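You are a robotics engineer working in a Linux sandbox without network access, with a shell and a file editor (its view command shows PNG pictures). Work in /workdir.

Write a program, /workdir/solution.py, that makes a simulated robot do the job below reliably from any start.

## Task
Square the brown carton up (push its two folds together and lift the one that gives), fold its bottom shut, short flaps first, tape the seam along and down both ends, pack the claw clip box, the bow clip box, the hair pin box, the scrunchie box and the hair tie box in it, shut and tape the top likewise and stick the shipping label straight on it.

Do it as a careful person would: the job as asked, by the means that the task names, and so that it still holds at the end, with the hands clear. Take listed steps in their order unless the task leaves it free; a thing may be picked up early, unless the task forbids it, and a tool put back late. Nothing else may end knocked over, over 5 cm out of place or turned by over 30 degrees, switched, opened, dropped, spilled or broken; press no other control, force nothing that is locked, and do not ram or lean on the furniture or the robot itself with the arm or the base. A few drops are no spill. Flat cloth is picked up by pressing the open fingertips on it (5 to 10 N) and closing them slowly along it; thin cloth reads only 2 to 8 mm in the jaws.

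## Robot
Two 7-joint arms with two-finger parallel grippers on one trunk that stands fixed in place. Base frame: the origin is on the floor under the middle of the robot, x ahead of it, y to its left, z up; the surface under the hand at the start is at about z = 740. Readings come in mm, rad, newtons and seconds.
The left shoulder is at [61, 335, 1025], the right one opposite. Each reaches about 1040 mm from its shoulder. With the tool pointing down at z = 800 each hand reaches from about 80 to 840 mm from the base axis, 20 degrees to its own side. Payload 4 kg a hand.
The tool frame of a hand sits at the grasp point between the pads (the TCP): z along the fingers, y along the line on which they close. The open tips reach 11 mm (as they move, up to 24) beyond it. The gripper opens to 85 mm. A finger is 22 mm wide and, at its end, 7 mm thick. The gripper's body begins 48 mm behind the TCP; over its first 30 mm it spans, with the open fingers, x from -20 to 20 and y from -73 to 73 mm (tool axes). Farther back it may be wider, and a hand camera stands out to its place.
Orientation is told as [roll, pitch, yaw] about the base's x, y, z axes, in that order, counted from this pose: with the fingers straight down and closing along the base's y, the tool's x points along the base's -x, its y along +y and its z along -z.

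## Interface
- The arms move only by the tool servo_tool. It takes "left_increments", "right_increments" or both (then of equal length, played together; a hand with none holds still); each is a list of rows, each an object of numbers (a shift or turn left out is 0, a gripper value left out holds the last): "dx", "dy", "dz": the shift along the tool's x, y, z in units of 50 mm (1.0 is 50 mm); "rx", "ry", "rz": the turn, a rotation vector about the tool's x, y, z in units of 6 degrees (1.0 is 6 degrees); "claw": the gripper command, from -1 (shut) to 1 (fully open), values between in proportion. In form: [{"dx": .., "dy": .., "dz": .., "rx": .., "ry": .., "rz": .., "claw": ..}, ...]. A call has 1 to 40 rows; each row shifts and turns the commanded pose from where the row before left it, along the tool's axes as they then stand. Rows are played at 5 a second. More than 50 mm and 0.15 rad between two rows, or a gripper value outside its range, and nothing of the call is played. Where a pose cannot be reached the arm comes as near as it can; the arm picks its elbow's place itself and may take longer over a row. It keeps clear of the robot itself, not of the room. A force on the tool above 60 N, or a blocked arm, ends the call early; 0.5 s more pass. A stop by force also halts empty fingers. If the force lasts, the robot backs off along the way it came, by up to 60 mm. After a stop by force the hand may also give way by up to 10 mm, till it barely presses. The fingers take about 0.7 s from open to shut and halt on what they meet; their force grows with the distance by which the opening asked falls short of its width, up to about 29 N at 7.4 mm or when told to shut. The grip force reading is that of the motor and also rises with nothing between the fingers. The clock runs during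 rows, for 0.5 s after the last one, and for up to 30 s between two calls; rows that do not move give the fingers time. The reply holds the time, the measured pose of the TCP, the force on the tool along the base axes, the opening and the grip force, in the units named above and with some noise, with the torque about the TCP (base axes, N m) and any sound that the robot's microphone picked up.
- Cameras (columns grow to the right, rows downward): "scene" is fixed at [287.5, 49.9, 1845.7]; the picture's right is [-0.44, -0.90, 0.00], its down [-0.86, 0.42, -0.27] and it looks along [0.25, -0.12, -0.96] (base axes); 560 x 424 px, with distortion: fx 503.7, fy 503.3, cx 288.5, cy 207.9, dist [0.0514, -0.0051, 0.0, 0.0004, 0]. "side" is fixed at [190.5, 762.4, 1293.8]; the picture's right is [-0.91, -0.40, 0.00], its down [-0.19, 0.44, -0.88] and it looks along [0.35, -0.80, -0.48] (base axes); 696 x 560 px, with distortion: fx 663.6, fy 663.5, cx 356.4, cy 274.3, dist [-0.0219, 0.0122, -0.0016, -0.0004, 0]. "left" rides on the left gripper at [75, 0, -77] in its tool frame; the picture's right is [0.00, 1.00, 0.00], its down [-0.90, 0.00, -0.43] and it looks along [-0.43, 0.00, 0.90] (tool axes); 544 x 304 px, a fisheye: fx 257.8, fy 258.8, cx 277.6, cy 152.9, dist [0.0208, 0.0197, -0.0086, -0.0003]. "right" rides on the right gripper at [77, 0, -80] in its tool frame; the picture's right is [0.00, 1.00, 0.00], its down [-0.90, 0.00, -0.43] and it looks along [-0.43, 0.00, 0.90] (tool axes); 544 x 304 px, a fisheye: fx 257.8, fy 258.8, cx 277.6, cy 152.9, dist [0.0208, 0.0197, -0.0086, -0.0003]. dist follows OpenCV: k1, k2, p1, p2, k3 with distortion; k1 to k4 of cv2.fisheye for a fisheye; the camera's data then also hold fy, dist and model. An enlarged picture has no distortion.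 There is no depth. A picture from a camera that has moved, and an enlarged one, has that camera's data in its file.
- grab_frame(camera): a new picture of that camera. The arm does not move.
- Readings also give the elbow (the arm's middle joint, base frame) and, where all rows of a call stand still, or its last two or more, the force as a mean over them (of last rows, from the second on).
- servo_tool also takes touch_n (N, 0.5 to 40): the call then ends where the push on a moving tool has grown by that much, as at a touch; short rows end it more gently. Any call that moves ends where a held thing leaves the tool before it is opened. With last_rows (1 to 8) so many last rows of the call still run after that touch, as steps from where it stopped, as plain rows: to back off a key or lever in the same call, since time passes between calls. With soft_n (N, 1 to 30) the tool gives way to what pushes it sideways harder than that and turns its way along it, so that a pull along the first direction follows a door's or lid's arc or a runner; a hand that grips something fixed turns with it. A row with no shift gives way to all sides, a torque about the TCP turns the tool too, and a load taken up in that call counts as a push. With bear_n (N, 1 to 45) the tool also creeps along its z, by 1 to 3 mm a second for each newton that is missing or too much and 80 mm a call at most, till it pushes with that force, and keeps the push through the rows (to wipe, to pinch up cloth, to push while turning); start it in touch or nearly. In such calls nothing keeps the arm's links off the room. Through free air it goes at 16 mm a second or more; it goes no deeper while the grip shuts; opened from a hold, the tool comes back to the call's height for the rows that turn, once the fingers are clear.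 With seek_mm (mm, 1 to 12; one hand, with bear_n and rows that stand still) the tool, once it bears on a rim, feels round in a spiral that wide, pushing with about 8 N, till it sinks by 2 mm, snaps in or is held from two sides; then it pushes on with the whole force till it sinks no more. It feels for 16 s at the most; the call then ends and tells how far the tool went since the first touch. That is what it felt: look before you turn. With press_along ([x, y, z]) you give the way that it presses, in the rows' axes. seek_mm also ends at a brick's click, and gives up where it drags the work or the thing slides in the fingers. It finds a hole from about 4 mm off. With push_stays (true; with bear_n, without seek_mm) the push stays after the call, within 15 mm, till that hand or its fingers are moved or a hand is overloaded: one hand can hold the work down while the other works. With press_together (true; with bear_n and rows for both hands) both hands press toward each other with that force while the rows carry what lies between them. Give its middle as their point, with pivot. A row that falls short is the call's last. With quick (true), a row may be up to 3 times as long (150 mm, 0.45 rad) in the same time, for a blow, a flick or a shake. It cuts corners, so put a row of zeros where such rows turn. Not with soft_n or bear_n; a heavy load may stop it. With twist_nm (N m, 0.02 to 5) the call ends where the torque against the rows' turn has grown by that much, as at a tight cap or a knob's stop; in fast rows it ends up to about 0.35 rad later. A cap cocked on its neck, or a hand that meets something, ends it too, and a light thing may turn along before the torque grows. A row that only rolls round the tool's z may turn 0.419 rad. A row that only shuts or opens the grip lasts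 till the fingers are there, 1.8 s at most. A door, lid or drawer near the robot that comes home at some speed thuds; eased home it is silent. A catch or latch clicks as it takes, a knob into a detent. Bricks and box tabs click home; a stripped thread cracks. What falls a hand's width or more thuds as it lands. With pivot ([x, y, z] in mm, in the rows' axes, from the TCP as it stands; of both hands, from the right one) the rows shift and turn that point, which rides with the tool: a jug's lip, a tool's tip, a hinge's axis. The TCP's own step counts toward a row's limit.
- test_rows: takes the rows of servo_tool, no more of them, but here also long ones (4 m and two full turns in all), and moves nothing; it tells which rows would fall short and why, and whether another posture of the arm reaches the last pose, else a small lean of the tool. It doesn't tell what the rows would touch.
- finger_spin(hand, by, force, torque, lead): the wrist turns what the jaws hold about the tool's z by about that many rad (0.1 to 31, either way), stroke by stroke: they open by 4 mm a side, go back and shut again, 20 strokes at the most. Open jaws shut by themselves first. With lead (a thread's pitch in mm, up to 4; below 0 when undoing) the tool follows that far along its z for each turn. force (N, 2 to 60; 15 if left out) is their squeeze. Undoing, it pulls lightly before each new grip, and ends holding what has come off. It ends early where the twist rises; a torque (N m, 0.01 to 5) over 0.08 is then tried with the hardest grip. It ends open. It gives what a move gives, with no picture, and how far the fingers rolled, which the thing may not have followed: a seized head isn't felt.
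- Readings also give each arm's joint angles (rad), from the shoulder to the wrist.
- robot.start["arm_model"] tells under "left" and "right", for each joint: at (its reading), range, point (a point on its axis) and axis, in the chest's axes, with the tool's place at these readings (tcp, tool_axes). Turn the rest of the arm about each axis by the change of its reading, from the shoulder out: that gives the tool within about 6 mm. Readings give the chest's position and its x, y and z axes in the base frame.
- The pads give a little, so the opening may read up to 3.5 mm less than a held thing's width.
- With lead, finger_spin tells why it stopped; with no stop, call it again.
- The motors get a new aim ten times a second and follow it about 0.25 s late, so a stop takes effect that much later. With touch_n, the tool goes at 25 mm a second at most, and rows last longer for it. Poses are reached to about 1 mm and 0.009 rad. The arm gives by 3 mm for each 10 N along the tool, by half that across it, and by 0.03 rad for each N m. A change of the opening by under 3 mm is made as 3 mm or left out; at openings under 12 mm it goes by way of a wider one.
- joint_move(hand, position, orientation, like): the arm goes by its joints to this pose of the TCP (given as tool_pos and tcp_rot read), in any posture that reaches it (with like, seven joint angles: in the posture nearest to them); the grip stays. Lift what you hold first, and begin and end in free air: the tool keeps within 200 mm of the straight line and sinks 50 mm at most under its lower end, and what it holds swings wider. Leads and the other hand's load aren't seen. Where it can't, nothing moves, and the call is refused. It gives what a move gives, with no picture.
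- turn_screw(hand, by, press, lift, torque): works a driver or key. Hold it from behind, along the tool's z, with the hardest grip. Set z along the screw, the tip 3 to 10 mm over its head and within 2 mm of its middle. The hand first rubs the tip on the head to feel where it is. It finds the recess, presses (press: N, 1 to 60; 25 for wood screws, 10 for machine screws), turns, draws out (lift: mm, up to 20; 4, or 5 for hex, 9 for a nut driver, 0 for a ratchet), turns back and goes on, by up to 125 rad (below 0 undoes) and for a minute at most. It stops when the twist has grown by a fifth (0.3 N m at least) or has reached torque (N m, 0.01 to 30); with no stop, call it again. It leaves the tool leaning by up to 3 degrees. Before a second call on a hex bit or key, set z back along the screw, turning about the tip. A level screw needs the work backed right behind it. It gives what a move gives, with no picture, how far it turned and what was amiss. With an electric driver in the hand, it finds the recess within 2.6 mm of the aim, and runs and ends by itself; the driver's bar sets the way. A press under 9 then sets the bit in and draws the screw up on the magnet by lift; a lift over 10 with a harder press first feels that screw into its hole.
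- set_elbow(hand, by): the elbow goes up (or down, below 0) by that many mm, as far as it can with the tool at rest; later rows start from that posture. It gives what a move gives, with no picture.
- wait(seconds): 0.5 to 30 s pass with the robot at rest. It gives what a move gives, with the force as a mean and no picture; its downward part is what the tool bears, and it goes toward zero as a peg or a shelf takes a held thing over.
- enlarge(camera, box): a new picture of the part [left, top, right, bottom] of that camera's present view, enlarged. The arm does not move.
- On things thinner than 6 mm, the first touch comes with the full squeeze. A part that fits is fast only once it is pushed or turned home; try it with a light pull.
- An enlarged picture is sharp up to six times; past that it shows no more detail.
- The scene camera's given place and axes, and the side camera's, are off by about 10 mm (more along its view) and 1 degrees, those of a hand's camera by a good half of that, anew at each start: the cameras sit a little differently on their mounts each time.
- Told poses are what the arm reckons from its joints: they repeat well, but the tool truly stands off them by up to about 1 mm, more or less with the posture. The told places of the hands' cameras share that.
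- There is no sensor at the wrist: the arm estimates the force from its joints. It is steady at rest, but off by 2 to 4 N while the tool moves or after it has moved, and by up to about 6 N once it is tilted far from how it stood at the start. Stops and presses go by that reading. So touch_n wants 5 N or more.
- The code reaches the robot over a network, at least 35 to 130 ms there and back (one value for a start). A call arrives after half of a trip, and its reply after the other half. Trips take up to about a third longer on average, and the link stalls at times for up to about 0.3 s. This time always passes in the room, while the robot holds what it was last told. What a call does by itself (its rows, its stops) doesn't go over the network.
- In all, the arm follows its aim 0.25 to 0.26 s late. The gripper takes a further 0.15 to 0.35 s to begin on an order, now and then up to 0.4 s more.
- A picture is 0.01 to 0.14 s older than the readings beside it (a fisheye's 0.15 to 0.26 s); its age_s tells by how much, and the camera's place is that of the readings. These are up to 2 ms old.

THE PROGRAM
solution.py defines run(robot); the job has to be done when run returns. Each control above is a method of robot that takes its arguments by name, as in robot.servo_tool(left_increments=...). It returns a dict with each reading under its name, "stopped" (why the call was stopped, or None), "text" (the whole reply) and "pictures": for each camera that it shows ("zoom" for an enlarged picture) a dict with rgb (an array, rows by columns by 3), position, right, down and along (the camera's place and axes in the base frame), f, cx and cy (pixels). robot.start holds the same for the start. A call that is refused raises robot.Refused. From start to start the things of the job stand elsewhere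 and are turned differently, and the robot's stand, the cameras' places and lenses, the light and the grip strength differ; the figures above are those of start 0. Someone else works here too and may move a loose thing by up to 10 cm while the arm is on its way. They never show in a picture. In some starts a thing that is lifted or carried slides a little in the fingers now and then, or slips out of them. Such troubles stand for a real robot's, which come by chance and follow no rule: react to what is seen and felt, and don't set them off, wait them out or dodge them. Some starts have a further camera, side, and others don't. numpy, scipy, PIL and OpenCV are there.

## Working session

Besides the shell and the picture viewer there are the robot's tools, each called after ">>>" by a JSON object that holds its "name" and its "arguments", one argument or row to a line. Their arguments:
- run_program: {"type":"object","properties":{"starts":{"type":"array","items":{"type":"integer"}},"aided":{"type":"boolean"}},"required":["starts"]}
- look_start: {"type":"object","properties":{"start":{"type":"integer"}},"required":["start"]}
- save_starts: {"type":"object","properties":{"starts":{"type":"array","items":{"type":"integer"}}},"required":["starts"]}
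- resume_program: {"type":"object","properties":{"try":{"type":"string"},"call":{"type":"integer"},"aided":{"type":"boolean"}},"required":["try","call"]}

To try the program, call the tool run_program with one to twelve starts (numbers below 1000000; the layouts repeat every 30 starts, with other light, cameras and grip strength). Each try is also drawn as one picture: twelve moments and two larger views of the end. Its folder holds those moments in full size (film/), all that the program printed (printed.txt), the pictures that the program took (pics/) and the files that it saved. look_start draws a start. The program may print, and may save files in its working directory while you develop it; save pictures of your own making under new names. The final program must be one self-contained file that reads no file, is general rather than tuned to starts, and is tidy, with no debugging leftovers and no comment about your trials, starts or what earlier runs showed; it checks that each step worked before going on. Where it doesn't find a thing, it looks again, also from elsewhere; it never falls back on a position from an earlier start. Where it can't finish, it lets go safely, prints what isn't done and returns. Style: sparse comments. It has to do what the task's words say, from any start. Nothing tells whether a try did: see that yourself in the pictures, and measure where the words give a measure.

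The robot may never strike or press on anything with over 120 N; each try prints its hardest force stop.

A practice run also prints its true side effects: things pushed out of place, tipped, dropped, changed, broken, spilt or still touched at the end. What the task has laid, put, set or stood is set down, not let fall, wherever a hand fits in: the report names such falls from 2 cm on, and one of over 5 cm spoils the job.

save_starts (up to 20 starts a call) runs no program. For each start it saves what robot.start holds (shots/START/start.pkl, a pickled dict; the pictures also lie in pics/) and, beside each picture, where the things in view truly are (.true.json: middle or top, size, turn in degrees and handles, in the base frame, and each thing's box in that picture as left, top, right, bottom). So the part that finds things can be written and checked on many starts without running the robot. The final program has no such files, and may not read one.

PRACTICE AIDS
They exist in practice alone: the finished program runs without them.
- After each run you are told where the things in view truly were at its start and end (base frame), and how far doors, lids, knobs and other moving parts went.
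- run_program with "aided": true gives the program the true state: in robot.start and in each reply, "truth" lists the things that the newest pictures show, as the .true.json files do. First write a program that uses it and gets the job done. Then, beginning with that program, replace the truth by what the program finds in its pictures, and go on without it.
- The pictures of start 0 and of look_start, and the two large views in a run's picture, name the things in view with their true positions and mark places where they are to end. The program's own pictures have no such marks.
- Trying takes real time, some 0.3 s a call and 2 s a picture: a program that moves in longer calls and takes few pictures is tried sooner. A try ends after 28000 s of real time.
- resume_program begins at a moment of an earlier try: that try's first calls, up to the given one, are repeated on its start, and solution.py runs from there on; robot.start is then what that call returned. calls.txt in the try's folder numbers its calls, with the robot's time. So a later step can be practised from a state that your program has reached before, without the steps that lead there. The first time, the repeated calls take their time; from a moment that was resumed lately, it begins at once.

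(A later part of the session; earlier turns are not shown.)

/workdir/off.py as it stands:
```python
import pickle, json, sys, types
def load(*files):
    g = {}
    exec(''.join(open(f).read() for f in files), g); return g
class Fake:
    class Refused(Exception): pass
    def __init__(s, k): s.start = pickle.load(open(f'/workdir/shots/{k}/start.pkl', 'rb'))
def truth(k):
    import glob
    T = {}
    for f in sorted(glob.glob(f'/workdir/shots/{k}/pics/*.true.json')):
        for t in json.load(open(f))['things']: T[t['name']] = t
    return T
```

View /workdir/tmp/m.png

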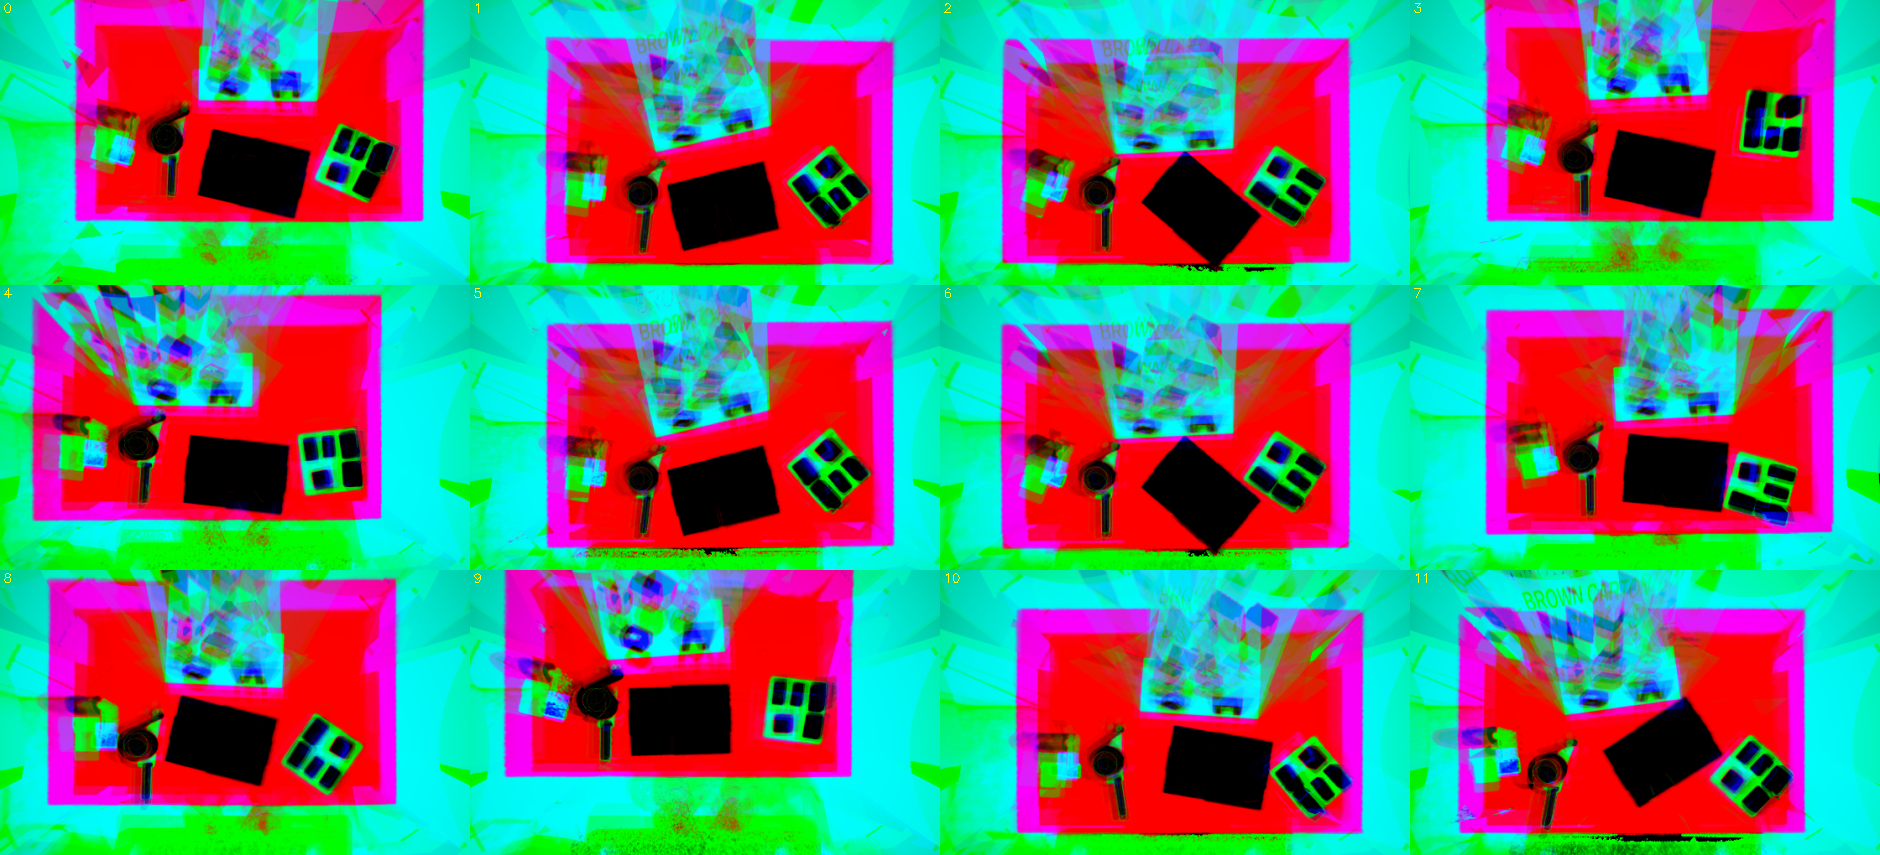

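```bash
cd /workdir && wc -l src/* *.py tmp/vt.py && cat build.py && cat src/core.py
```

```text
     1 src/arms7.py
   135 src/base0.py
    43 src/calib0.py
    32 src/calib_sift.py
    37 src/cam.py
   442 src/core.py
   304 src/core_old.py
    40 src/dev.py
    48 src/dev2.py
    18 src/explain.py
    54 src/eyes.py
   152 src/geo.py
   480 src/job.py
    38 src/kin0.py
     5 src/layouts.py
    69 src/mv0.py
    68 src/mv1.py
    67 src/see_truth.py
   109 src/shapes.py
   161 src/vision.py
    14 build.py
    30 ikstudy.py
    13 mont.py
    13 off.py
    71 sim.py
  1285 solution.py
    20 tools.py
    32 tmp/vt.py
  3781 total
"""python3 build.py [truth|real|final] [KEY=VALUE ...] [resume=RUN:STEP]"""
import sys, glob, pickle, re, py_compile
mode = sys.argv[1]
files = dict(truth='core cam dev layouts geo eyes see_truth job dev2', real='core cam dev geo vision see job dev2', final='core cam geo vision see job')[mode].split()
s = ''.join(open(f'/workdir/src/{f}.py').read() for f in files)
for a in sys.argv[2:]:
    k, v = a.split('=', 1)
    if k == 'resume':
        r, n = v.split(':'); d = glob.glob(f'/workdir/runs/{r}*')[0]; t, blob = pickle.load(open(d+'/states.pkl', 'rb'))[int(n)]
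        s += f'RESUME = {blob!r}\nFIRST = {n}\n'; print(d, 't', t)
        print(''.join([l for l in open(d+'/calls.txt') if any(abs(float(x)-t) < .11 for x in re.findall(r'\d+\.\d+', l)[:1])][-3:]))
    elif k == 'add': s += open(v).read()
    else: s += f'{k} = {v}\n'
open('/workdir/solution.py', 'w').write(s); py_compile.compile('/workdir/solution.py', doraise=True)
import re
from contextlib import contextmanager

import cv2
import numpy as np
from scipy.spatial.distance import cdist
from scipy.spatial.transform import Rotation

DEG = np.pi/180
X, Y, Z = np.eye(3)
DOWN = np.diag([-1., 1., -1.])
HANDS = ('left', 'right')
TABLE = 740.
NO_LOAD = np.zeros((0, 4))


class Failed(Exception):
    pass


def V(*a):
    return np.array(a, float)


def norm(v):
    return np.linalg.norm(v, axis=-1)


def unit(v):
    return v/norm(v)[..., None]


def level(v):
    return unit(V(v[0], v[1], 0))


def heading(deg):
    return V(np.cos(deg*DEG), np.sin(deg*DEG), 0)


def bearing(v):
    return np.arctan2(v[1], v[0])/DEG


def across(v):
    return np.cross(Z, v)


def wrap(deg, period=360):
    return (deg+period/2) % period-period/2


def at_height(p, z):
    return V(p[0], p[1], z)


def turn(axis, deg):
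    return Rotation.from_rotvec(unit(axis)*deg*DEG).as_matrix()


def placed(points, places, yaws):
    """The points, turned and shifted to each of the places."""
    turns = Rotation.from_rotvec(np.outer(yaws*DEG, Z)).as_matrix()
    return np.einsum('kij,...j->k...i', turns, points)+places.reshape(-1, *[1]*(points.ndim-1), 3)


def rotvec(R):
    return Rotation.from_matrix(R).as_rotvec()


def frame(z, x):
    z = unit(z)
    x = unit(x-z*(z @ x))
    return np.column_stack([x, np.cross(z, x), z])


def first_good(options, score, good=30):
    """The first option that scores well, or else the best."""
    scored = []
    for option in options:
        scored.append((score(option), option))
        if scored[-1][0] >= good:
            return option
    return max(scored, key=lambda s: s[0])[1]


def balls_at(poses, balls):
    return np.array([np.c_[p+balls[:, :3] @ R.T, balls[:, 3]] for p, R in poses])


def tip_reach(gap):
    return 24.3-57*(1-np.sqrt(1-(gap/114-.103)**2))


def at_tip(tip, R, gap=0.):
    return tip-R[:, 2]*tip_reach(gap), R


def shift(pose, d):
    return pose[0]+d, pose[1]


def steps_between(a, b, step, angle):
    return max(1, int(np.ceil(max(norm(b[0]-a[0])/step, norm(rotvec(a[1].T @ b[1]))/DEG/angle)-1e-6)))


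def line(a, b, n):
    w = rotvec(a[1].T @ b[1])
    return [(a[0]+(b[0]-a[0])*k/n, a[1] @ Rotation.from_rotvec(w*k/n).as_matrix()) for k in range(1, n+1)]


def dense(start, ways, step=40., angle=8.):
    """Fills in rows between the given poses, equally many for each hand."""
    out = {h: [] for h in ways}
    for k in range(max(map(len, ways.values()))):
        ends = {h: (out[h][-1] if out[h] else start[h], w[min(k, len(w)-1)]) for h, w in ways.items()}
        n = max(steps_between(*e, step, angle) for e in ends.values())
        for h, e in ends.items():
            out[h] += line(*e, n)
    return out


class Arm:
    """Kinematics for many postures at once."""
    WRIST = V((0, 0, -309, 58), (0, 0, -215, 50))
    RADII = V(58, 60, 52, 52, 58, 50, 48)
    HAND = V((-10, 0, -108, 47), (0, 42, -65, 30), (0, -42, -65, 30), (84, 0, -102, 21), (58, 0, -157, 35))

    def __init__(self, start, hand):
        m = start['arm_model'][hand]
        origin, axes = V(*start['chest position']), np.array(start['chest axes']).T
        self.zero = V(*m['at'])
        self.low, self.high = np.array(m['range']).T
        self.points = np.array(m['point']) @ axes.T+origin
        self.axes = unit(np.array(m['axis'])) @ axes.T
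        self.tcp, self.tool = axes @ m['tcp']+origin, axes @ np.array(m['tool_axes']).T
        self.cross = np.array([np.cross(a, np.eye(3)).T for a in self.axes])
        self.shoulder = self.points[1]
        self.load, self.gap = NO_LOAD, 85.

    def forward(self, Q):
        d = (Q-self.zero)[:, :, None, None]
        turns = np.eye(3)+np.sin(d)*self.cross+(1-np.cos(d))*(self.cross @ self.cross)
        R, t = np.tile(np.eye(3), (len(Q), 1, 1)), np.zeros((len(Q), 3))
        P, A = [], []
        for i in range(7):
            P.append(R @ self.points[i]+t)
            A.append(R @ self.axes[i])
            R = R @ turns[:, i]
            t = P[-1]-R @ self.points[i]
        return R @ self.tcp+t, R @ self.tool, np.stack(P, 1), np.stack(A, 1)

    def solve(self, Q, pose, rounds):
        """Moves the joints as little as possible, as the arm's own control does."""
        for k in range(rounds+1):
            p, R, P, A = self.forward(Q)
            e = np.c_[(pose[0]-p)/300, rotvec(pose[1] @ R.transpose(0, 2, 1))]
            if k == rounds:
                return Q, norm(e)
            Jt = np.concatenate([np.cross(A, p[:, None]-P)/300, A], 2)
            dq = (Jt @ np.linalg.solve(Jt.transpose(0, 2, 1) @ Jt+1e-3*np.eye(6), e[..., None]))[..., 0]
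            dq *= np.minimum(1, .4/(np.abs(dq).max(1, keepdims=True)+1e-9))
            Q = np.clip(Q+dq, self.low, self.high)

    def hand(self):
        return np.r_[[(0, 0, 0, 22+.35*self.gap)], self.HAND, self.load]

    def balls(self, Q):
        """Middles and radii of balls that cover the links, the fingertips, the hand and its load."""
        p, R, P, _ = self.forward(Q)
        shoulder, elbow, wrist, flange = P[:, 1], P[:, 3], P[:, 5], P[:, 6]
        links = np.stack([.4*shoulder+.6*elbow, elbow, (2*elbow+wrist)/3, (elbow+2*wrist)/3, wrist, (wrist+flange)/2, flange], 1)
        hand = self.hand()
        return np.concatenate([links, p[:, None]+hand[:, :3] @ R.transpose(0, 2, 1)], 1), np.r_[self.RADII, hand[:, 3]]


class Room:
    """What the arms must keep clear of: the table, the wall on its right, and boxes around things."""

    def __init__(self):
        self.wall, self.edge = -500., 200.
        self.boxes, self.balls = {}, NO_LOAD
        self.put('pole', V(-35, 0, 0), 0, (80, 80, 1200))

    def put(self, name, middle, yaw, size):
        self.boxes[name] = at_height(middle, TABLE), turn(Z, yaw), V(size[0]/2, size[1]/2, size[2])

    def drop(self, thing):
        self.boxes = {name: box for name, box in self.boxes.items() if name.split()[0] != thing}

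    @contextmanager
    def kept_free(self, balls):
        self.balls = balls
        try:
            yield
        finally:
            self.balls = NO_LOAD

    def distance(self, P, skip=()):
        d = P[..., 1]-self.wall
        if 'table' not in skip:
            d = np.minimum(d, P[..., 2]-TABLE)
        for name, (middle, R, half) in self.boxes.items():
            if name.split()[0] not in skip:
                o = np.abs((P-middle) @ R)-half
                d = np.minimum(d, norm(np.maximum(o, 0))+np.minimum(o.max(-1), 0))
        if len(self.balls):
            d = np.minimum(d, (cdist(P.reshape(-1, 3), self.balls[:, :3])-self.balls[:, 3]).min(1).reshape(d.shape))
        return d


class Bot:
    """Moves the arms along poses, each a place and a rotation matrix."""

    def __init__(self, robot):
        self.robot, self.last = robot, robot.start
        self.arm = {h: Arm(robot.start, h) for h in HANDS}
        self.room = Room()
        self.random = np.random.default_rng(0)
        self.aim = {h: self.pose(h) for h in HANDS}
        self.heard, self.carrying = '', set()

    def call(self, name, **args):
        reply = getattr(self.robot, name)(**args)
        if 'left_tool_pos' in reply:
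            self.last = reply
            for h in HANDS:
                self.arm[h].gap = self.gap(h)
        self.heard += ' '.join(row for row in reply['text'].split('\n') if row.startswith('heard'))
        return reply

    def pose(self, h):
        return V(*self.last[h+'_tool_pos']), Rotation.from_euler('xyz', self.last[h+'_tcp_rot']).as_matrix() @ DOWN

    def joints(self, h):
        return V(*self.last[h+'_joint angles'])

    def force(self, h):
        return V(*self.last[h+'_wrist_force'])

    def gap(self, h):
        return self.last[h+'_finger_gap']

    def lag(self, h):
        """How far the tool stands off its aim, which grows with the force on it."""
        return self.pose(h)[0]-self.aim[h][0]

    def wait(self, seconds):
        self.call('wait', seconds=seconds)

    def rows(self, h, path, gap):
        rows, (p, R) = [], self.aim[h]
        for q, S in path:
            values = np.r_[R.T @ (q-p)/50, rotvec(R.T @ S)/DEG/6]
            rows.append(dict(zip(('dx', 'dy', 'dz', 'rx', 'ry', 'rz'), values.tolist())))
            p, R = q, S
        if gap is not None:
            rows[0]['claw'] = float(np.clip(gap/42.5-1, -1, 1))
        return rows

    def rows_off_wall(self, path):
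        arm, Q = self.arm['right'], self.joints('right')[None]
        for k, pose in enumerate(path):
            Q, _ = arm.solve(Q, pose, 2)
            if arm.balls(Q)[0][0, 1, 1] < self.room.wall+80:
                return k
        return len(path)

    def play(self, paths, gaps, **options):
        """Plays the rows; tells whether an expected touch ended them."""
        done, total = 0, len(next(iter(paths.values())))
        while done < total:
            n = min(40, total-done)
            if 'right' in paths and self.rows_off_wall(paths['right'][done:done+n]) < n:
                self.call('set_elbow', hand='right', by=300)
                n = max(self.rows_off_wall(paths['right'][done:done+n]), min(n, 3))
            part = {h: p[done:done+n] for h, p in paths.items()}
            increments = {h+'_increments': self.rows(h, p, gaps.get(h)) for h, p in part.items()}
            reply = self.call('servo_tool', **increments, **options)
            done += n
            short = [row for row in reply['text'].split('\n') if 'out of reach' in row]
            trouble = reply['stopped'] or (short and short[0])
            for h, p in part.items():
                self.aim[h] = self.pose(h) if trouble else p[-1]
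            if trouble:
                if 'as much as was asked' in trouble:
                    return True
                if 'left the tool' in trouble and not any(h+' hand' in trouble for h in self.carrying):
                    row = done-n+int(re.search(r'\d+', trouble)[0])
                    return self.play(dense(self.aim, {h: p[row-1:] for h, p in paths.items()}), gaps, **options)
                if 'upper arm on something' in trouble and 'right hand' in trouble:
                    self.room.wall += 15
                raise Failed(trouble)
        return False

    def go(self, h, *poses, step=40., angle=8., gap=None, **options):
        return self.play(dense(self.aim, {h: poses}, step, angle), {h: gap}, **options)

    def both(self, *pairs, step=40., angle=8., **options):
        ways = {h: [pair[i] for pair in pairs] for i, h in enumerate(HANDS)}
        return self.play(dense(self.aim, ways, step, angle), {}, **options)

    def nudge(self, h, d, **options):
        return self.go(h, shift(self.aim[h], d), **options)

    def grip(self, h, gap):
        self.play({h: [self.aim[h]]*6}, {h: gap})

    def clearance(self, h, Q, touch, alone):
        """With touch, the hand is at work: it may meet the table and the things named."""
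        B, r = self.arm[h].balls(Q)
        free = self.room.distance(B)-r
        if touch is not None:
            free[:, 5:7] = self.room.distance(B[:, 5:7], touch)-r[5:7]
            free[:, 7] = 1e3
            free[:, 8:] = self.room.distance(B[:, 8:], ('table', *touch))-r[8:]+15
        for side, arm in self.arm.items():
            trunk = np.linspace(at_height(arm.shoulder, 700), arm.shoulder, 6)
            free[:, 3:] = np.minimum(free[:, 3:], norm(B[:, 3:, None]-trunk).min(2)-r[3:]-55)
            if side != h and not alone:
                other, radii = arm.balls(self.joints(side)[None])
                free = np.minimum(free, (norm(B[:, :, None]-other[0])-radii).min(2)-r+15)
        return free.min(1)

    def hand_room(self, poses):
        """How near the gripper comes to anything but the table and the carton."""
        B = balls_at(poses, Arm.HAND)
        return (self.room.distance(B[..., :3], ('table', 'carton'))-B[..., 3]).min()

    def follow(self, h, Q, start, route, touch=None, alone=False):
        """Where each posture ends on this route, and its least margin on the way."""
        arm, margin = self.arm[h], np.full(len(Q), 1e3)
        for pose in dense({h: start}, {h: route}, 50, 10)[h]:
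            Q, miss = arm.solve(Q, pose, 3)
            joint = np.minimum(Q-arm.low, arm.high-Q).min(1)*250
            margin = np.minimum.reduce([margin, joint, self.clearance(h, Q, touch, alone), 100-miss*2e4])
        return Q, margin

    def sweep(self, h, route):
        """The balls that the arm passes through on this route."""
        arm, Q, passed = self.arm[h], self.joints(h)[None], []
        for pose in dense(self.aim, {h: route}, 50, 10)[h]:
            Q = arm.solve(Q, pose, 3)[0]
            middles, radii = arm.balls(Q)
            passed.append(np.c_[middles[0], radii])
        return np.concatenate(passed)

    def postures(self, h, route, touch, alone):
        seeds = self.random.uniform((-1.8, 0, -2, .5, -2.8, -1.9, -2.9), (1.8, 1.9, 2, 2.4, 2.8, 1.9, 2.9), (128, 7))
        seeds[0] = self.joints(h)
        Q, miss = self.arm[h].solve(seeds, route[0], 25)
        Q = Q[np.argsort(miss)[:max(1, np.sum(miss < 2e-3))]]
        return Q, self.follow(h, Q, route[0], route, touch, alone)[1]

    def ease(self, h, route, touch=('carton',), alone=True):
        """The margin that the best posture keeps on this route."""
        return self.postures(h, route, touch, alone)[1].max()

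    def directly(self, h, route, touch=('carton',), alone=False):
        """The margin kept by going to the route in a straight line and along it."""
        q, there = self.follow(h, self.joints(h)[None], self.aim[h], route[:1])
        return min(there[0]+10, self.follow(h, q, route[0], route, touch, alone)[1][0])

    def choose(self, h, routes, touch=('carton',)):
        """A route that the arm can take as it stands, or else the easiest."""
        route = first_good(routes, lambda r: self.directly(h, r, touch), 25)
        return route if self.directly(h, route, touch) >= 25 else first_good(routes, lambda r: self.ease(h, r, touch, False))

    def swing(self, h, A, B):
        """The margin kept by going from postures to postures by the joints."""
        return np.min([self.clearance(h, A+(B-A)*k, None, False) for k in np.linspace(.05, 1, 24)], 0)

    def go_round(self, h, goals):
        arm, here = self.arm[h], self.joints(h)
        goals = goals[self.random.integers(len(goals), size=300)]
        Q = np.clip((here+goals)/2+self.random.normal(0, .4, goals.shape), arm.low+.15, arm.high-.15)
        margin = np.minimum(self.swing(h, here, Q), self.swing(h, Q, goals))
        places, turns = arm.forward(Q)[:2]
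        for i in np.argsort(3*np.abs(Q-here).max(1)-np.minimum(margin, 40))[:12]:
            if margin[i] > 5 and self.jump(h, (places[i], turns[i]), Q[i]):
                return

    def ladder(self, h, pose):
        """Poses above this one, from the lowest in which the hand is well clear of all things down to itself."""
        poses, balls = [], self.arm[h].hand()
        for z in range(0, 181, 30):
            poses.insert(0, shift(pose, z*Z))
            if (self.room.distance(poses[0][0]+balls[:, :3] @ pose[1].T)-balls[:, 3]).min() > 45:
                break
        return poses

    def stage(self, h, route, gap=None, touch=('carton',), alone=False):
        """Goes to the route's first pose, in a posture that is good for all of it."""
        first, pace = route[0], dict(step=25, angle=5) if len(self.arm[h].load) else {}
        best = self.directly(h, route, touch, alone)
        if best < 25:
            here = self.joints(h)[None]
            self.go(h, first_good(self.ladder(h, self.aim[h]), lambda p: self.follow(h, here, self.aim[h], [p], touch)[1][0], 5), **pace)
            enough = min(25, self.ease(h, route, touch, alone)-8)
            route = [first_good(self.ladder(h, first), lambda p: self.ease(h, [p]+route, touch, alone), enough)]+route
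            best = self.change_posture(h, route, touch, alone)
        self.go(h, route[0], first, gap=gap, **pace)
        return best

    def change_posture(self, h, route, touch, alone):
        for detours in (2, 1, 0):
            here, best = self.joints(h), self.directly(h, route, touch, alone)
            if best >= 25:
                return best
            Q, along = self.postures(h, route, touch, alone)
            margin, enough = np.minimum(along, self.swing(h, here, Q)), min(15, along.max()-10)
            for i in np.argsort(3*np.abs(Q-here).max(1)-np.minimum(margin, 55))[:8]:
                if margin[i] > max(best+8, enough if detours else -10) and self.jump(h, route[0], Q[i]):
                    return margin[i]
            if best >= (enough if detours else -10) and best >= -10:
                return best
            if detours:
                self.go_round(h, Q[along > min(along.max()-10, 30)])
        raise Failed(f'the {h} arm has no clear way')

    def stage_both(self, pairs, gap):
        for i, h in enumerate(HANDS):
            self.stage(h, [pair[i] for pair in pairs], gap, alone=True)

    def ease_both(self, pairs):
        return min(self.ease(h, [pair[i] for pair in pairs]) for i, h in enumerate(HANDS))

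    def park(self, h, gap=None):
        place = V(430, 330 if h == 'left' else max(-400, self.room.wall+215), 1110)
        poses = [(place, frame(-Z, heading(yaw))) for yaw in (0, 60, -60, 120, -120)]
        self.stage(h, [max(poses, key=lambda pose: min(self.directly(h, [pose]), 40))], gap)

    def jump(self, h, pose, like):
        angles = Rotation.from_matrix(pose[1] @ DOWN.T).as_euler('xyz')
        try:
            reply = self.call('joint_move', hand=h, position=pose[0].tolist(), orientation=angles.tolist(), like=like.tolist())
        except self.robot.Refused:
            return False
        self.aim[h] = self.pose(h)
        if reply['stopped']:
            raise Failed(reply['stopped'])
        return True
```

```bash
cd /workdir && cat src/geo.py src/vision.py src/shapes.py
```

```text
LONG, SHORT, HIGH, FLAP, FLAT = 213.5, 153.5, 95., 73., 357.
TOP_UPSIDE_DOWN, TOP_UPRIGHT = TABLE+FLAP+HIGH+1, TABLE+HIGH
GUN_AXIS, LABEL_HEIGHT, TRAY_FLOOR = TABLE+29, TABLE+75, TABLE+4
BOXES = {'claw clip box': V(85, 46, 34), 'bow clip box': V(80, 50, 26), 'hair pin box': V(70, 36, 20),
         'scrunchie box': V(54, 54, 34), 'hair tie box': V(75, 40, 28)}
# Two stacks in the middle, clear of the short flaps' swing: how far aside, at what height, and whether held by its length.
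PACKING = {'claw clip box': (-27, TABLE+4), 'bow clip box': (-28, TABLE+38), 'hair pin box': (38, TABLE+7.5, True),
           'scrunchie box': (42, TABLE+27.5), 'hair tie box': (-4, TABLE+64)}


def lean(n, r, deg):
    """Fingers toward n, the hand standing back along r by deg, its camera on the outer side."""
    c, s = np.cos(deg*DEG), np.sin(deg*DEG)
    return frame(n*c-r*s, -n*s-r*c)


def touching(point, normal, R, gap=0.):
    """The pose in which the fingertips just meet a face."""
    return at_tip(point+normal*(10*abs(R[:, 0] @ normal)+(gap/2+6)*abs(R[:, 1] @ normal)), R, gap)


def on_flap(hinge, inward, angle, R, out=55):
    c, s = np.cos(angle*DEG), np.sin(angle*DEG)
    normal = Z*s-inward*c
    return touching(hinge+out*(Z*c+inward*s)+2*normal, normal, R)


def lifted(pair, height):
    return [shift(pose, height*Z) for pose in pair]


STANCES = [(side, outward) for outward in (0, 10, 20) for side in (1, -1)]


def beside_fold(u, side, outward):
    return turn(u, -outward) @ frame(-Z, side*across(u))


def at_folds(fold, u, stance, angle, press, height=0.):
    """Both hands on the flat carton's folds while the right one rises by angle.

    They start leaning outward, so that the edges of their tips push between the two layers.
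    """
    v, upright = across(u), beside_fold(u, *stance)
    fold = fold+Z*stance[1]*.17
    diagonal = (210+147*np.cos(angle*DEG))*u+147*np.sin(angle*DEG)*Z
    back = np.interp(angle, (60, 90), (15, 38))
    over = turn(v, np.interp(angle, (24, 50, 90), (15, -12, -21)))
    left, right = turn(v, -back) @ upright, over @ upright
    depth = np.interp(angle, (24, 50), (1.5-height, 12))
    return [at_tip(fold+(press-7)*u+(7*np.sin(back*DEG)+np.interp(angle, (24, 50), (height, 1.2)))*Z, left),
            at_tip(fold+diagonal+5*Z+7*over @ u-press*unit(diagonal)+depth*right[:, 2], right)]


def at_right_wall(fold, u, angle, stance):
    c, s = np.cos(angle*DEG), np.sin(angle*DEG)
    return at_tip(fold+(216+max(147*c, 127*c))*u+(127*s+3)*Z, beside_fold(u, *stance))


def turning(start, end, h, tilt, slope, side):
    """One hand's poses that come to an end wall, carry the carton from start to end, and leave it.

    Start and end hold a place, the long axis and a roll: 0 lying, 90 bottom up, 180 lying again, 270 upright.
    """
    (a, u, roll), (b, w, next_roll) = start, end

    def pose(k, half, raised=0.):
        rolled = (next_roll-roll)*k
        axis = turn(Z, wrap(bearing(w)-bearing(u))*k) @ u
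        bottom = turn(axis, -roll-rolled) @ -across(axis)
        height = (HIGH/2+FLAP*(bottom[2] > 0))*abs(bottom[2])+(SHORT/2+1.75)*norm(bottom[:2])
        middle = at_height(a+(b-a)*k, TABLE+height+raised)-20*(next_roll == 270)*bottom
        n = axis if h == 'left' else -axis
        return touching(middle-n*half, -n, lean(n, turn(axis, tilt-rolled) @ Z, slope) @ turn(Z, side), 56)

    def over(k):
        return shift(pose(k, 150), Z*(1000-pose(k, 150)[0][2]))

    hold, lift = LONG/2-3.25, 1.5+7*(next_roll != roll)
    return ([over(0), pose(0, 135), pose(0, 118)],
            [pose(0, hold)]+[pose(k, hold, lift) for k in np.linspace(0, 1, 19)]+[pose(1, hold, -1)],
            [pose(1, 113), pose(1, 135), over(1)])


def at_short_flaps(place, t, top, angle):
    return [on_flap(at_height(place, top-6)-n*LONG/2, n, angle, lean(n, Z, np.interp(angle, (20, 90), (92, 72)))) for n in (-t, t)]


def at_long_flaps(place, t, top, angle, slope):
    g, slope, out = across(t), np.interp(angle, (0, 80), (72, slope)), np.interp(angle, (30, 80), (55, 46))
    return [on_flap(at_height(place, top-2)-n*SHORT/2, n, angle, lean(n, Z, slope), out) for n in (-g, g)]


def in_long_flaps(place, t, top, angle):
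    g = across(t)
    return [on_flap(at_height(place, top-2)+n*SHORT/2, n, angle, lean(-n, Z, 75), 58) for n in (g, -g)]


def on_seam(place, t, top):
    return at_tip(at_height(place+60*t, top), frame(-Z, t), 50)


def beside_seam(place, t, top):
    g = across(t)
    return at_tip(at_height(place+10*t-58*g, top+4), turn(g, -15) @ frame(lean(g, Z, 55)[:, 2], t))


def gun_grip(slant, reach=181., depth=3.):
    """The tool's pose in the gun's axes, which stand at the roller: x from the handle, z along the roller."""
    return V(-reach, 30, depth), frame(X*np.sin(slant*DEG)-Z*np.cos(slant*DEG), X)


SAGGED = gun_grip(38, 194)


def gun_balls(grip):
    """Balls that cover the gun, in the tool's axes."""
    balls = V((0, 0, 0, 28), (-108, 58, 0, 56), (-275, 30, 0, 25))
    return np.c_[(balls[:, :3]-grip[0]) @ grip[1], balls[:, 3]]


def holding_gun(roller, axes, grip):
    return roller+axes @ grip[0], axes @ grip[1]


def hanging(t, tilt):
    return frame(across(t), -(Z*np.cos(tilt*DEG)+t*np.sin(tilt*DEG)))


# Places of the roller: along the seam, above the top, and the gun's tilt.
TAPE_START = (-160, 0, 0), (-150, -45, 0), (-130, -45, 0)
TAPE_FIRST_END = (-109, -45, 0), (-110, -2, 0), (-116, 10, 0), (-112, 18, 0), (-100, 18, 0), (-100, 7.5, 0), (-45, 7.5, 0)
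TAPE_TOP = (20, 7.5, 10), (95, 8, 40)
TAPE_FAR_END = (104, 8, 50), (112, 13, 52), (124, 8, 57), (126, -14, 62), (108, -16, 62), (108, -60, 62)
TAPE_LEAVE = (150, -58, 44), (155, 60, 25), (60, 70, 0)
TAPE_PASS = TAPE_START, TAPE_FIRST_END, TAPE_TOP, TAPE_FAR_END, TAPE_LEAVE


def taping(place, t, top, grip, *stretches):
    return [holding_gun(at_height(place+a*t, top+z), hanging(t, tilt), grip) for s in stretches for a, z, tilt in s]


def before_taping(place, t, top, grip):
    return holding_gun(at_height(place-120*t+110*across(t), top+60), hanging(t, 0), grip)


def label_pinch(side):
    """The tool's pose in the label's axes (x toward its far end, z up), pointing side degrees to the right of x."""
    d = heading(-side)
    return at_tip(V(-33, min(side, 45)*12/45, 0), frame(d, across(d)))


# Hue and its tolerance, least and most strength of colour, all told from the grey that goes with the table's wood.
COLOURS = {'grey': (0, 360, -1, .15), 'white': (0, 360, -1, .15), 'wood': (8, 25, .15, .4), 'card': (5, 11, .4, 9), 'tape': (2, 11, .75, 9),
           'blue': (182, 14, .25, 9), 'claw clip box': (233, 25, .17, 9), 'bow clip box': (-53, 25, .15, 9),
           'hair pin box': (156, 14, .25, 9), 'scrunchie box': (22, 8, .5, 9), 'hair tie box': (118, 22, .14, 9)}
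MAP_CORNER, MAP_CELL = V(120, -860, 0), 3.
MAP = MAP_CORNER+MAP_CELL*np.moveaxis(np.mgrid[:340, :560, :1][..., 0], 0, -1)


def block(x, y, z):
    return V(*[(a, b, c) for a in x for b in y for c in z])


def cuboid(size):
    return block(*np.outer(size, (-.5, .5)))


def drum(x, y, radius, z):
    return V(*[(x+radius*np.cos(a), y+radius*np.sin(a), c) for a in np.arange(32)*np.pi/16 for c in z])


def ramp(x, width):
    return np.clip(.5+x/width, 0, 1)


class View:
    """A hand camera's picture, the rays of its pixels and their colours."""

    def __init__(self, picture, pose, gap):
        self.rgb, self.pose, self.gap = picture['rgb'], pose, gap
        self.told = picture['position'], np.column_stack([picture[k] for k in ('right', 'down', 'along')])
        self.focus, self.centre, self.bend = V(picture['f'], picture['fy']), V(picture['cx'], picture['cy']), V(*picture['dist'])
        self.local = self.unbend(np.dstack(np.indices(self.rgb.shape[:2])[::-1]))
        r, g, b = np.log(cv2.GaussianBlur(np.float32(self.rgb), (0, 0), .8)+3).transpose(2, 0, 1)
        self.light, self.tint = (r+g+b)/3, r-b+1j*(g-(r+b)/2)
        self.bright = ramp(self.light-np.percentile(self.light, 80)+.5, .3)
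        self.settle(np.zeros(6), 0, 30)

    def unbend(self, pixels):
        d = (pixels-self.centre)/self.focus
        angles = np.linspace(0, 1.3, 200)
        r = norm(d)[..., None]+1e-9
        angle = np.interp(r, angles*np.polyval([*self.bend[::-1], 1], angles**2), angles)
        return np.concatenate([d/r*np.sin(angle), np.cos(angle)], -1)

    def mounted(self, error):
        p, R = self.told
        return p+R @ error[:3], R @ Rotation.from_rotvec(error[3:]*DEG).as_matrix()

    def settle(self, error, wood, margin=3):
        """Takes the error of the camera's mount and the tint of the wood into account."""
        self.place, self.axes = self.mounted(error)
        self.rays = np.float32(self.local @ self.axes.T)
        colour = self.tint-wood+(.28+.04j)
        self.hue, self.strength = np.angle(colour)/DEG, np.abs(colour)
        half, (p, R) = self.gap/2, self.pose
        finger = block((-11, 11), (half, half+13), (-20, tip_reach(self.gap))), np.r_[block((-14, 14), (half, half+25), [-18]), block((-20, 20), (0, half/5+62), [-55])]
        self.clear = self.outside([p+(part*(1, side, 1)) @ R.T for part in finger for side in (1, -1)], self.rays) > margin
        self.clear &= self.light > 2.5

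    def outside(self, parts, rays):
        """How many pixels each ray passes outside of these convex parts."""
        nearest = np.inf
        for part in parts:
            d = unit(part-self.place)
            flat = d @ frame(d.mean(0), self.axes[:, 0]+.3*self.axes[:, 1])
            rim = d[cv2.convexHull(np.float32(flat[:, :2]/flat[:, 2:]), returnPoints=False)[:, 0]]
            normals = np.cross(np.roll(rim, -1, 0), rim)
            nearest = np.minimum(nearest, (np.float32(unit(normals)) @ rays.reshape(-1, 3).T).max(0))
        return self.focus[0]*nearest.reshape(rays.shape[:-1])

    def share(self, *colours):
        total = 0
        for colour in colours:
            hue, tolerance, least, most = COLOURS[colour]
            total += np.minimum.reduce([ramp(tolerance-np.abs(wrap(self.hue-hue)), 6), ramp(self.strength-least, .1),
                                        ramp(most-self.strength, .1), self.bright+(colour != 'white')])
        return np.minimum(total, 1)

    def pixels(self, P):
        d = (P-self.place) @ self.axes
        r = norm(d[..., :2])[..., None]+1e-9
        angle = np.minimum(np.arctan2(r, d[..., 2:]), 1.3)
        return np.float32(self.centre+self.focus*d[..., :2]/r*angle*np.polyval([*self.bend[::-1], 1], angle**2))

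    def sample(self, image, P):
        return cv2.remap(np.float32(image), self.pixels(P).reshape(len(P), -1, 2), None, cv2.INTER_LINEAR).reshape(P.shape[:-1])


def wood_tint(views):
    """Of the three commonest tints, which are grey, wood and card, the middle one."""
    tints = np.concatenate([v.tint[v.clear & (v.light > np.percentile(v.light, 40))][::41] for v in views])
    wood = max(np.arange(0, .7, .02), key=lambda s: np.prod([np.sum(np.abs(tints.real-s-d) < .06) for d in (-.28, 0, .25)], dtype=float))
    tints = tints[np.abs(tints.real-wood) < .08]
    return np.median(tints.real)+1j*np.median(tints.imag)


def chart(views, z, *colours):
    """A map of how much of these colours the views show at the height z."""
    total = weight = 0
    for v in views:
        steep = v.clear*np.maximum(-v.rays[..., 2], 0)**4
        total, weight = total+v.sample(v.share(*colours)*steep, MAP+z*Z), weight+v.sample(steep, MAP+z*Z)
    return total/(weight+.005)


def patches(mask):
    """The area, middle and long side's yaw of each patch on a map."""
    mask = cv2.morphologyEx(cv2.morphologyEx(np.uint8(mask), cv2.MORPH_CLOSE, np.ones((3, 3))), cv2.MORPH_OPEN, np.ones((3, 3)))
    found = []
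    for outline in cv2.findContours(mask, cv2.RETR_EXTERNAL, cv2.CHAIN_APPROX_SIMPLE)[0]:
        a, b, c, _ = MAP_CORNER+MAP_CELL*np.c_[cv2.boxPoints(cv2.minAreaRect(outline))[:, ::-1], np.zeros(4)]
        found.append((cv2.contourArea(outline)*MAP_CELL**2, (a+c)/2, bearing(max(a-b, c-b, key=norm))))
    return found


def largest(views, z, *colours):
    found = patches(chart(views, z, *colours) > .5)
    if not found:
        raise Failed(f'no {colours[0]} in sight')
    return max(found, key=lambda patch: patch[0])


def fit(views, layers, model, guess, spread, warp=None):
    """Moves a model until its outlines lie on those in the views; also tells how well they agree.

    The model gives convex parts for each layer; a layer names its own colours and those that surely aren't its.
    """
    sheets = []
    for v in views:
        for k, (own, foreign) in enumerate(layers):
            seen = v.share(*own)
            sheets.append((v, k, seen, v.clear & (seen+v.share(*foreign) > .6)))

    def outside(x, all_rays):
        parts = model(x)
        return [v.outside(warp(x, v, parts[k]) if warp else parts[k], rays) for (v, k, _, _), rays in zip(sheets, all_rays)]

    def near_outlines(x, width):
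        step, picked = max(1, int(width/2)), []
        thinned, size = np.s_[::step, ::step], 2*int(2.5*width/step)+1
        for (v, _, seen, known), far in zip(sheets, outside(x, [s[0].rays[thinned] for s in sheets])):
            band = (cv2.morphologyEx(np.uint8(far < .7), cv2.MORPH_GRADIENT, np.ones((size, size))) > 0) & known[thinned]
            skip = band.sum()//1500+1
            picked.append((v.rays[thinned][band][::skip], seen[thinned][band][::skip], np.full(band.sum(), step*skip**.5)[::skip]))
        rays, seen, weights = zip(*picked)
        return rays, np.concatenate(seen), np.concatenate(weights)

    def misfit(x, rays, seen, width):
        return .5-.5*np.tanh(np.concatenate(outside(x, rays))/width)-seen

    x = guess = V(*guess)
    for width in (10, 10, 5, 2.5, 1.2):
        rays, seen, weights = near_outlines(x, width)
        for _ in range(4):
            costs = V(*[np.r_[misfit(y, rays, seen, width)*weights/(3*width**.5), (y-guess)/spread] for y in [x, *(x+.05*np.eye(len(x)))]])
            step = np.linalg.lstsq((costs[1:]-costs[0]).T/.05, costs[0], rcond=None)[0]
            x = x-step/max(1, np.abs(step).max()/(2*width))
    wrong = np.abs(misfit(x, *near_outlines(x, 2)[:2], .5))
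    return x, 1-(wrong.sum()+20)/(len(wrong)+40)


ANY = tuple(COLOURS)
ON_TABLE, TUMBLED, IN_FINGERS = V(99, 99, .01, .01, .01, 30), V(99, 99, 30, 20, 20, 30), V(30, .7, 30, .5, 20, .5)
GOOD = .8


def carton_parts(place, yaw, roll, shear, flaps):
    """Flaps holds the angles of the short and the long pair on the side that is being worked on."""
    side, walls, parts = V(np.cos(shear*DEG), 0, np.sin(shear*DEG)), [], []
    bottom, top = (flaps, (0,)*4) if roll < 180 else ((90,)*4, flaps)
    for k, sign in enumerate((-1, 1, -1, 1)):
        along, half, hinge, out, middle = (side, 75, 41.7, np.cross(Y, side), 105*X) if k < 2 else (X, 105, 45.5, Z, 75*side)
        out, middle = sign*out, sign*(middle+1.75*out)
        walls.append(middle+cuboid((2*half+1.7, 2*hinge, 3.5)) @ V(along, Y, out))
        for end, angle in ((-Y, bottom[k]*DEG), (Y, top[k]*DEG)):
            c, s = np.cos(angle), np.sin(angle)
            parts.append(middle+hinge*end+block((3-half, half-3), (0, 75.7), (-1.75, 1.75)) @ V(along, c*end-s*out, s*end+c*out))
    height = {90: 121, 270: 47.5}.get(roll, 3.5+75*side[2])
    R = turn(Z, yaw) @ turn(X, -roll)
    return [at_height(place, TABLE+height)+part @ R.T for part in [np.concatenate(walls)]+parts]


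def fit_carton(views, place, yaw, roll, shear, flaps, give):
    """Finds x, y, yaw, shear and the flaps' angles; give tells how far off the shear and each angle may be."""
    x, agree = fit(views, [(('card',), ANY)], lambda x: [carton_parts(x, x[2], roll, x[3], x[4:])],
                   (*place[:2], yaw, shear, *flaps), V(99, 99, 30, *give))
    return (at_height(x, TABLE), heading(x[2]), roll, x[3], x[4:]), agree


def fit_mount(views):
    """Finds how a camera sits on its mount, and the flat carton with it, from the carton's outline."""

    def remounted(x, view, parts):
        p, R = view.mounted(x[3:])
        return [view.place+(part-p) @ R @ view.axes.T for part in parts]

    _, middle, yaw = largest(views, TABLE, 'card')
    return fit(views, [(('card',), ANY)], lambda x: [carton_parts(x, x[2], 0, 2, (0,)*4)],
               (*middle[:2], wrap(yaw+90, 180)-90, *[0]*6), V(99, 99, 30, 8, 8, 12, .8, .8, .8), remounted)


def fit_body(views, layers, parts, pose, spread=ON_TABLE, axes=np.eye(3)):
    """Spread tells how far the pose may shift along these axes and turn about them."""

    def moved(x):
        return pose[0]+axes @ x[:3], Rotation.from_rotvec(axes @ x[3:]*DEG).as_matrix() @ pose[1]

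    def model(x):
        p, R = moved(x)
        return [[p+part @ R.T for part in layer] for layer in parts]

    x, agree = fit(views, layers, model, np.zeros(6), spread)
    return moved(x), agree


def fit_box(views, name, pose, spread=ON_TABLE):
    return fit_body(views, [((name,), ANY)], [[cuboid(BOXES[name])]], pose, spread)


def fit_label(views, pose):
    return fit_body(views, [(('white',), ('wood', 'card'))], [[cuboid((100, 70, .2))]], pose)


GUN_HANDLE, GUN_ROLL = block((-296.5, -167.5), (19, 41), (-15, 15)), drum(-106.5, 56.5, 53.7, (-24, 24))


def fit_gun(views, pose, spread=ON_TABLE, axes=np.eye(3)):
    facing = unit(views[0].place-pose[0]-pose[1] @ GUN_ROLL.mean(0)) @ pose[1][:, 2]
    hub = [drum(-106.5, 56.5, 37.2, [24.5*np.sign(facing)])]*int(abs(facing) > .5)
    layers = (('blue',), ('wood', 'tape')), (('blue', 'tape'), ('wood',))
    return fit_body(views, layers, [[GUN_HANDLE]+hub, [GUN_HANDLE, GUN_ROLL]], pose, spread, axes)


def best_fit(fits):
    """The first of these fits that agrees well with the pictures, or else the best."""
    return first_good(fits, lambda found: found[1], .88)


def search_box(views, name, floor_at):
    _, middle, yaw = largest(views, TABLE+25, name)
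    for spread in (ON_TABLE, TUMBLED)[:len(views)]:
        for lying in (np.eye(3), turn(X, 90), turn(Z, 90) @ turn(Y, 90)):
            pose = at_height(middle, floor_at(middle)+np.abs(lying[2]) @ BOXES[name]/2), turn(Z, yaw) @ lying
            yield fit_box(views, name, pose, spread)


def search_gun(views):
    blue = [patch for patch in patches(chart(views, TABLE+40, 'blue') > .4) if patch[0] > 900]
    for _, handle, yaw in sorted(blue, key=lambda patch: -patch[0])[:3]:
        beyond = handle+np.outer((1, -1), 130*heading(yaw))[:, None]+drum(0, 0, 40, [40])
        yaw += 180*np.argmax(sum(v.sample(v.share('tape'), beyond).sum(1) for v in views))
        for over, lift in ((0, 0), (180, 0), (90, 0), (-90, 12))[:4 if len(views) > 1 else 1]:
            R = turn(Z, yaw) @ turn(Y, -lift) @ turn(X, over)
            yield fit_gun(views, (at_height(handle, GUN_AXIS+lift)-R @ GUN_HANDLE.mean(0), R), TUMBLED if over else ON_TABLE)


def search_label(views):
    found = [patch for patch in patches(chart(views, LABEL_HEIGHT, 'white') > .5) if patch[1][1] > 0 and 2000 < patch[0] < 12000]
    for _, middle, yaw in sorted(found, key=lambda patch: abs(patch[0]-6500))[:4]:
        yield fit_label(views, (at_height(middle, LABEL_HEIGHT), turn(Z, wrap(yaw, 180))))


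def search_leaflet(views):
    sheet = block((-210, 210), (-96, -94), [0])
    parts = [[np.r_[sheet, sheet+V(0, 172, 265)], block((-210, 210), (-96, 96), (0, 1))]]
    paper = np.uint8(chart(views, TABLE, 'grey') > .8)
    middle = largest_patch(cv2.morphologyEx(paper, cv2.MORPH_OPEN, np.ones((9, 9))))
    return parts, middle
```

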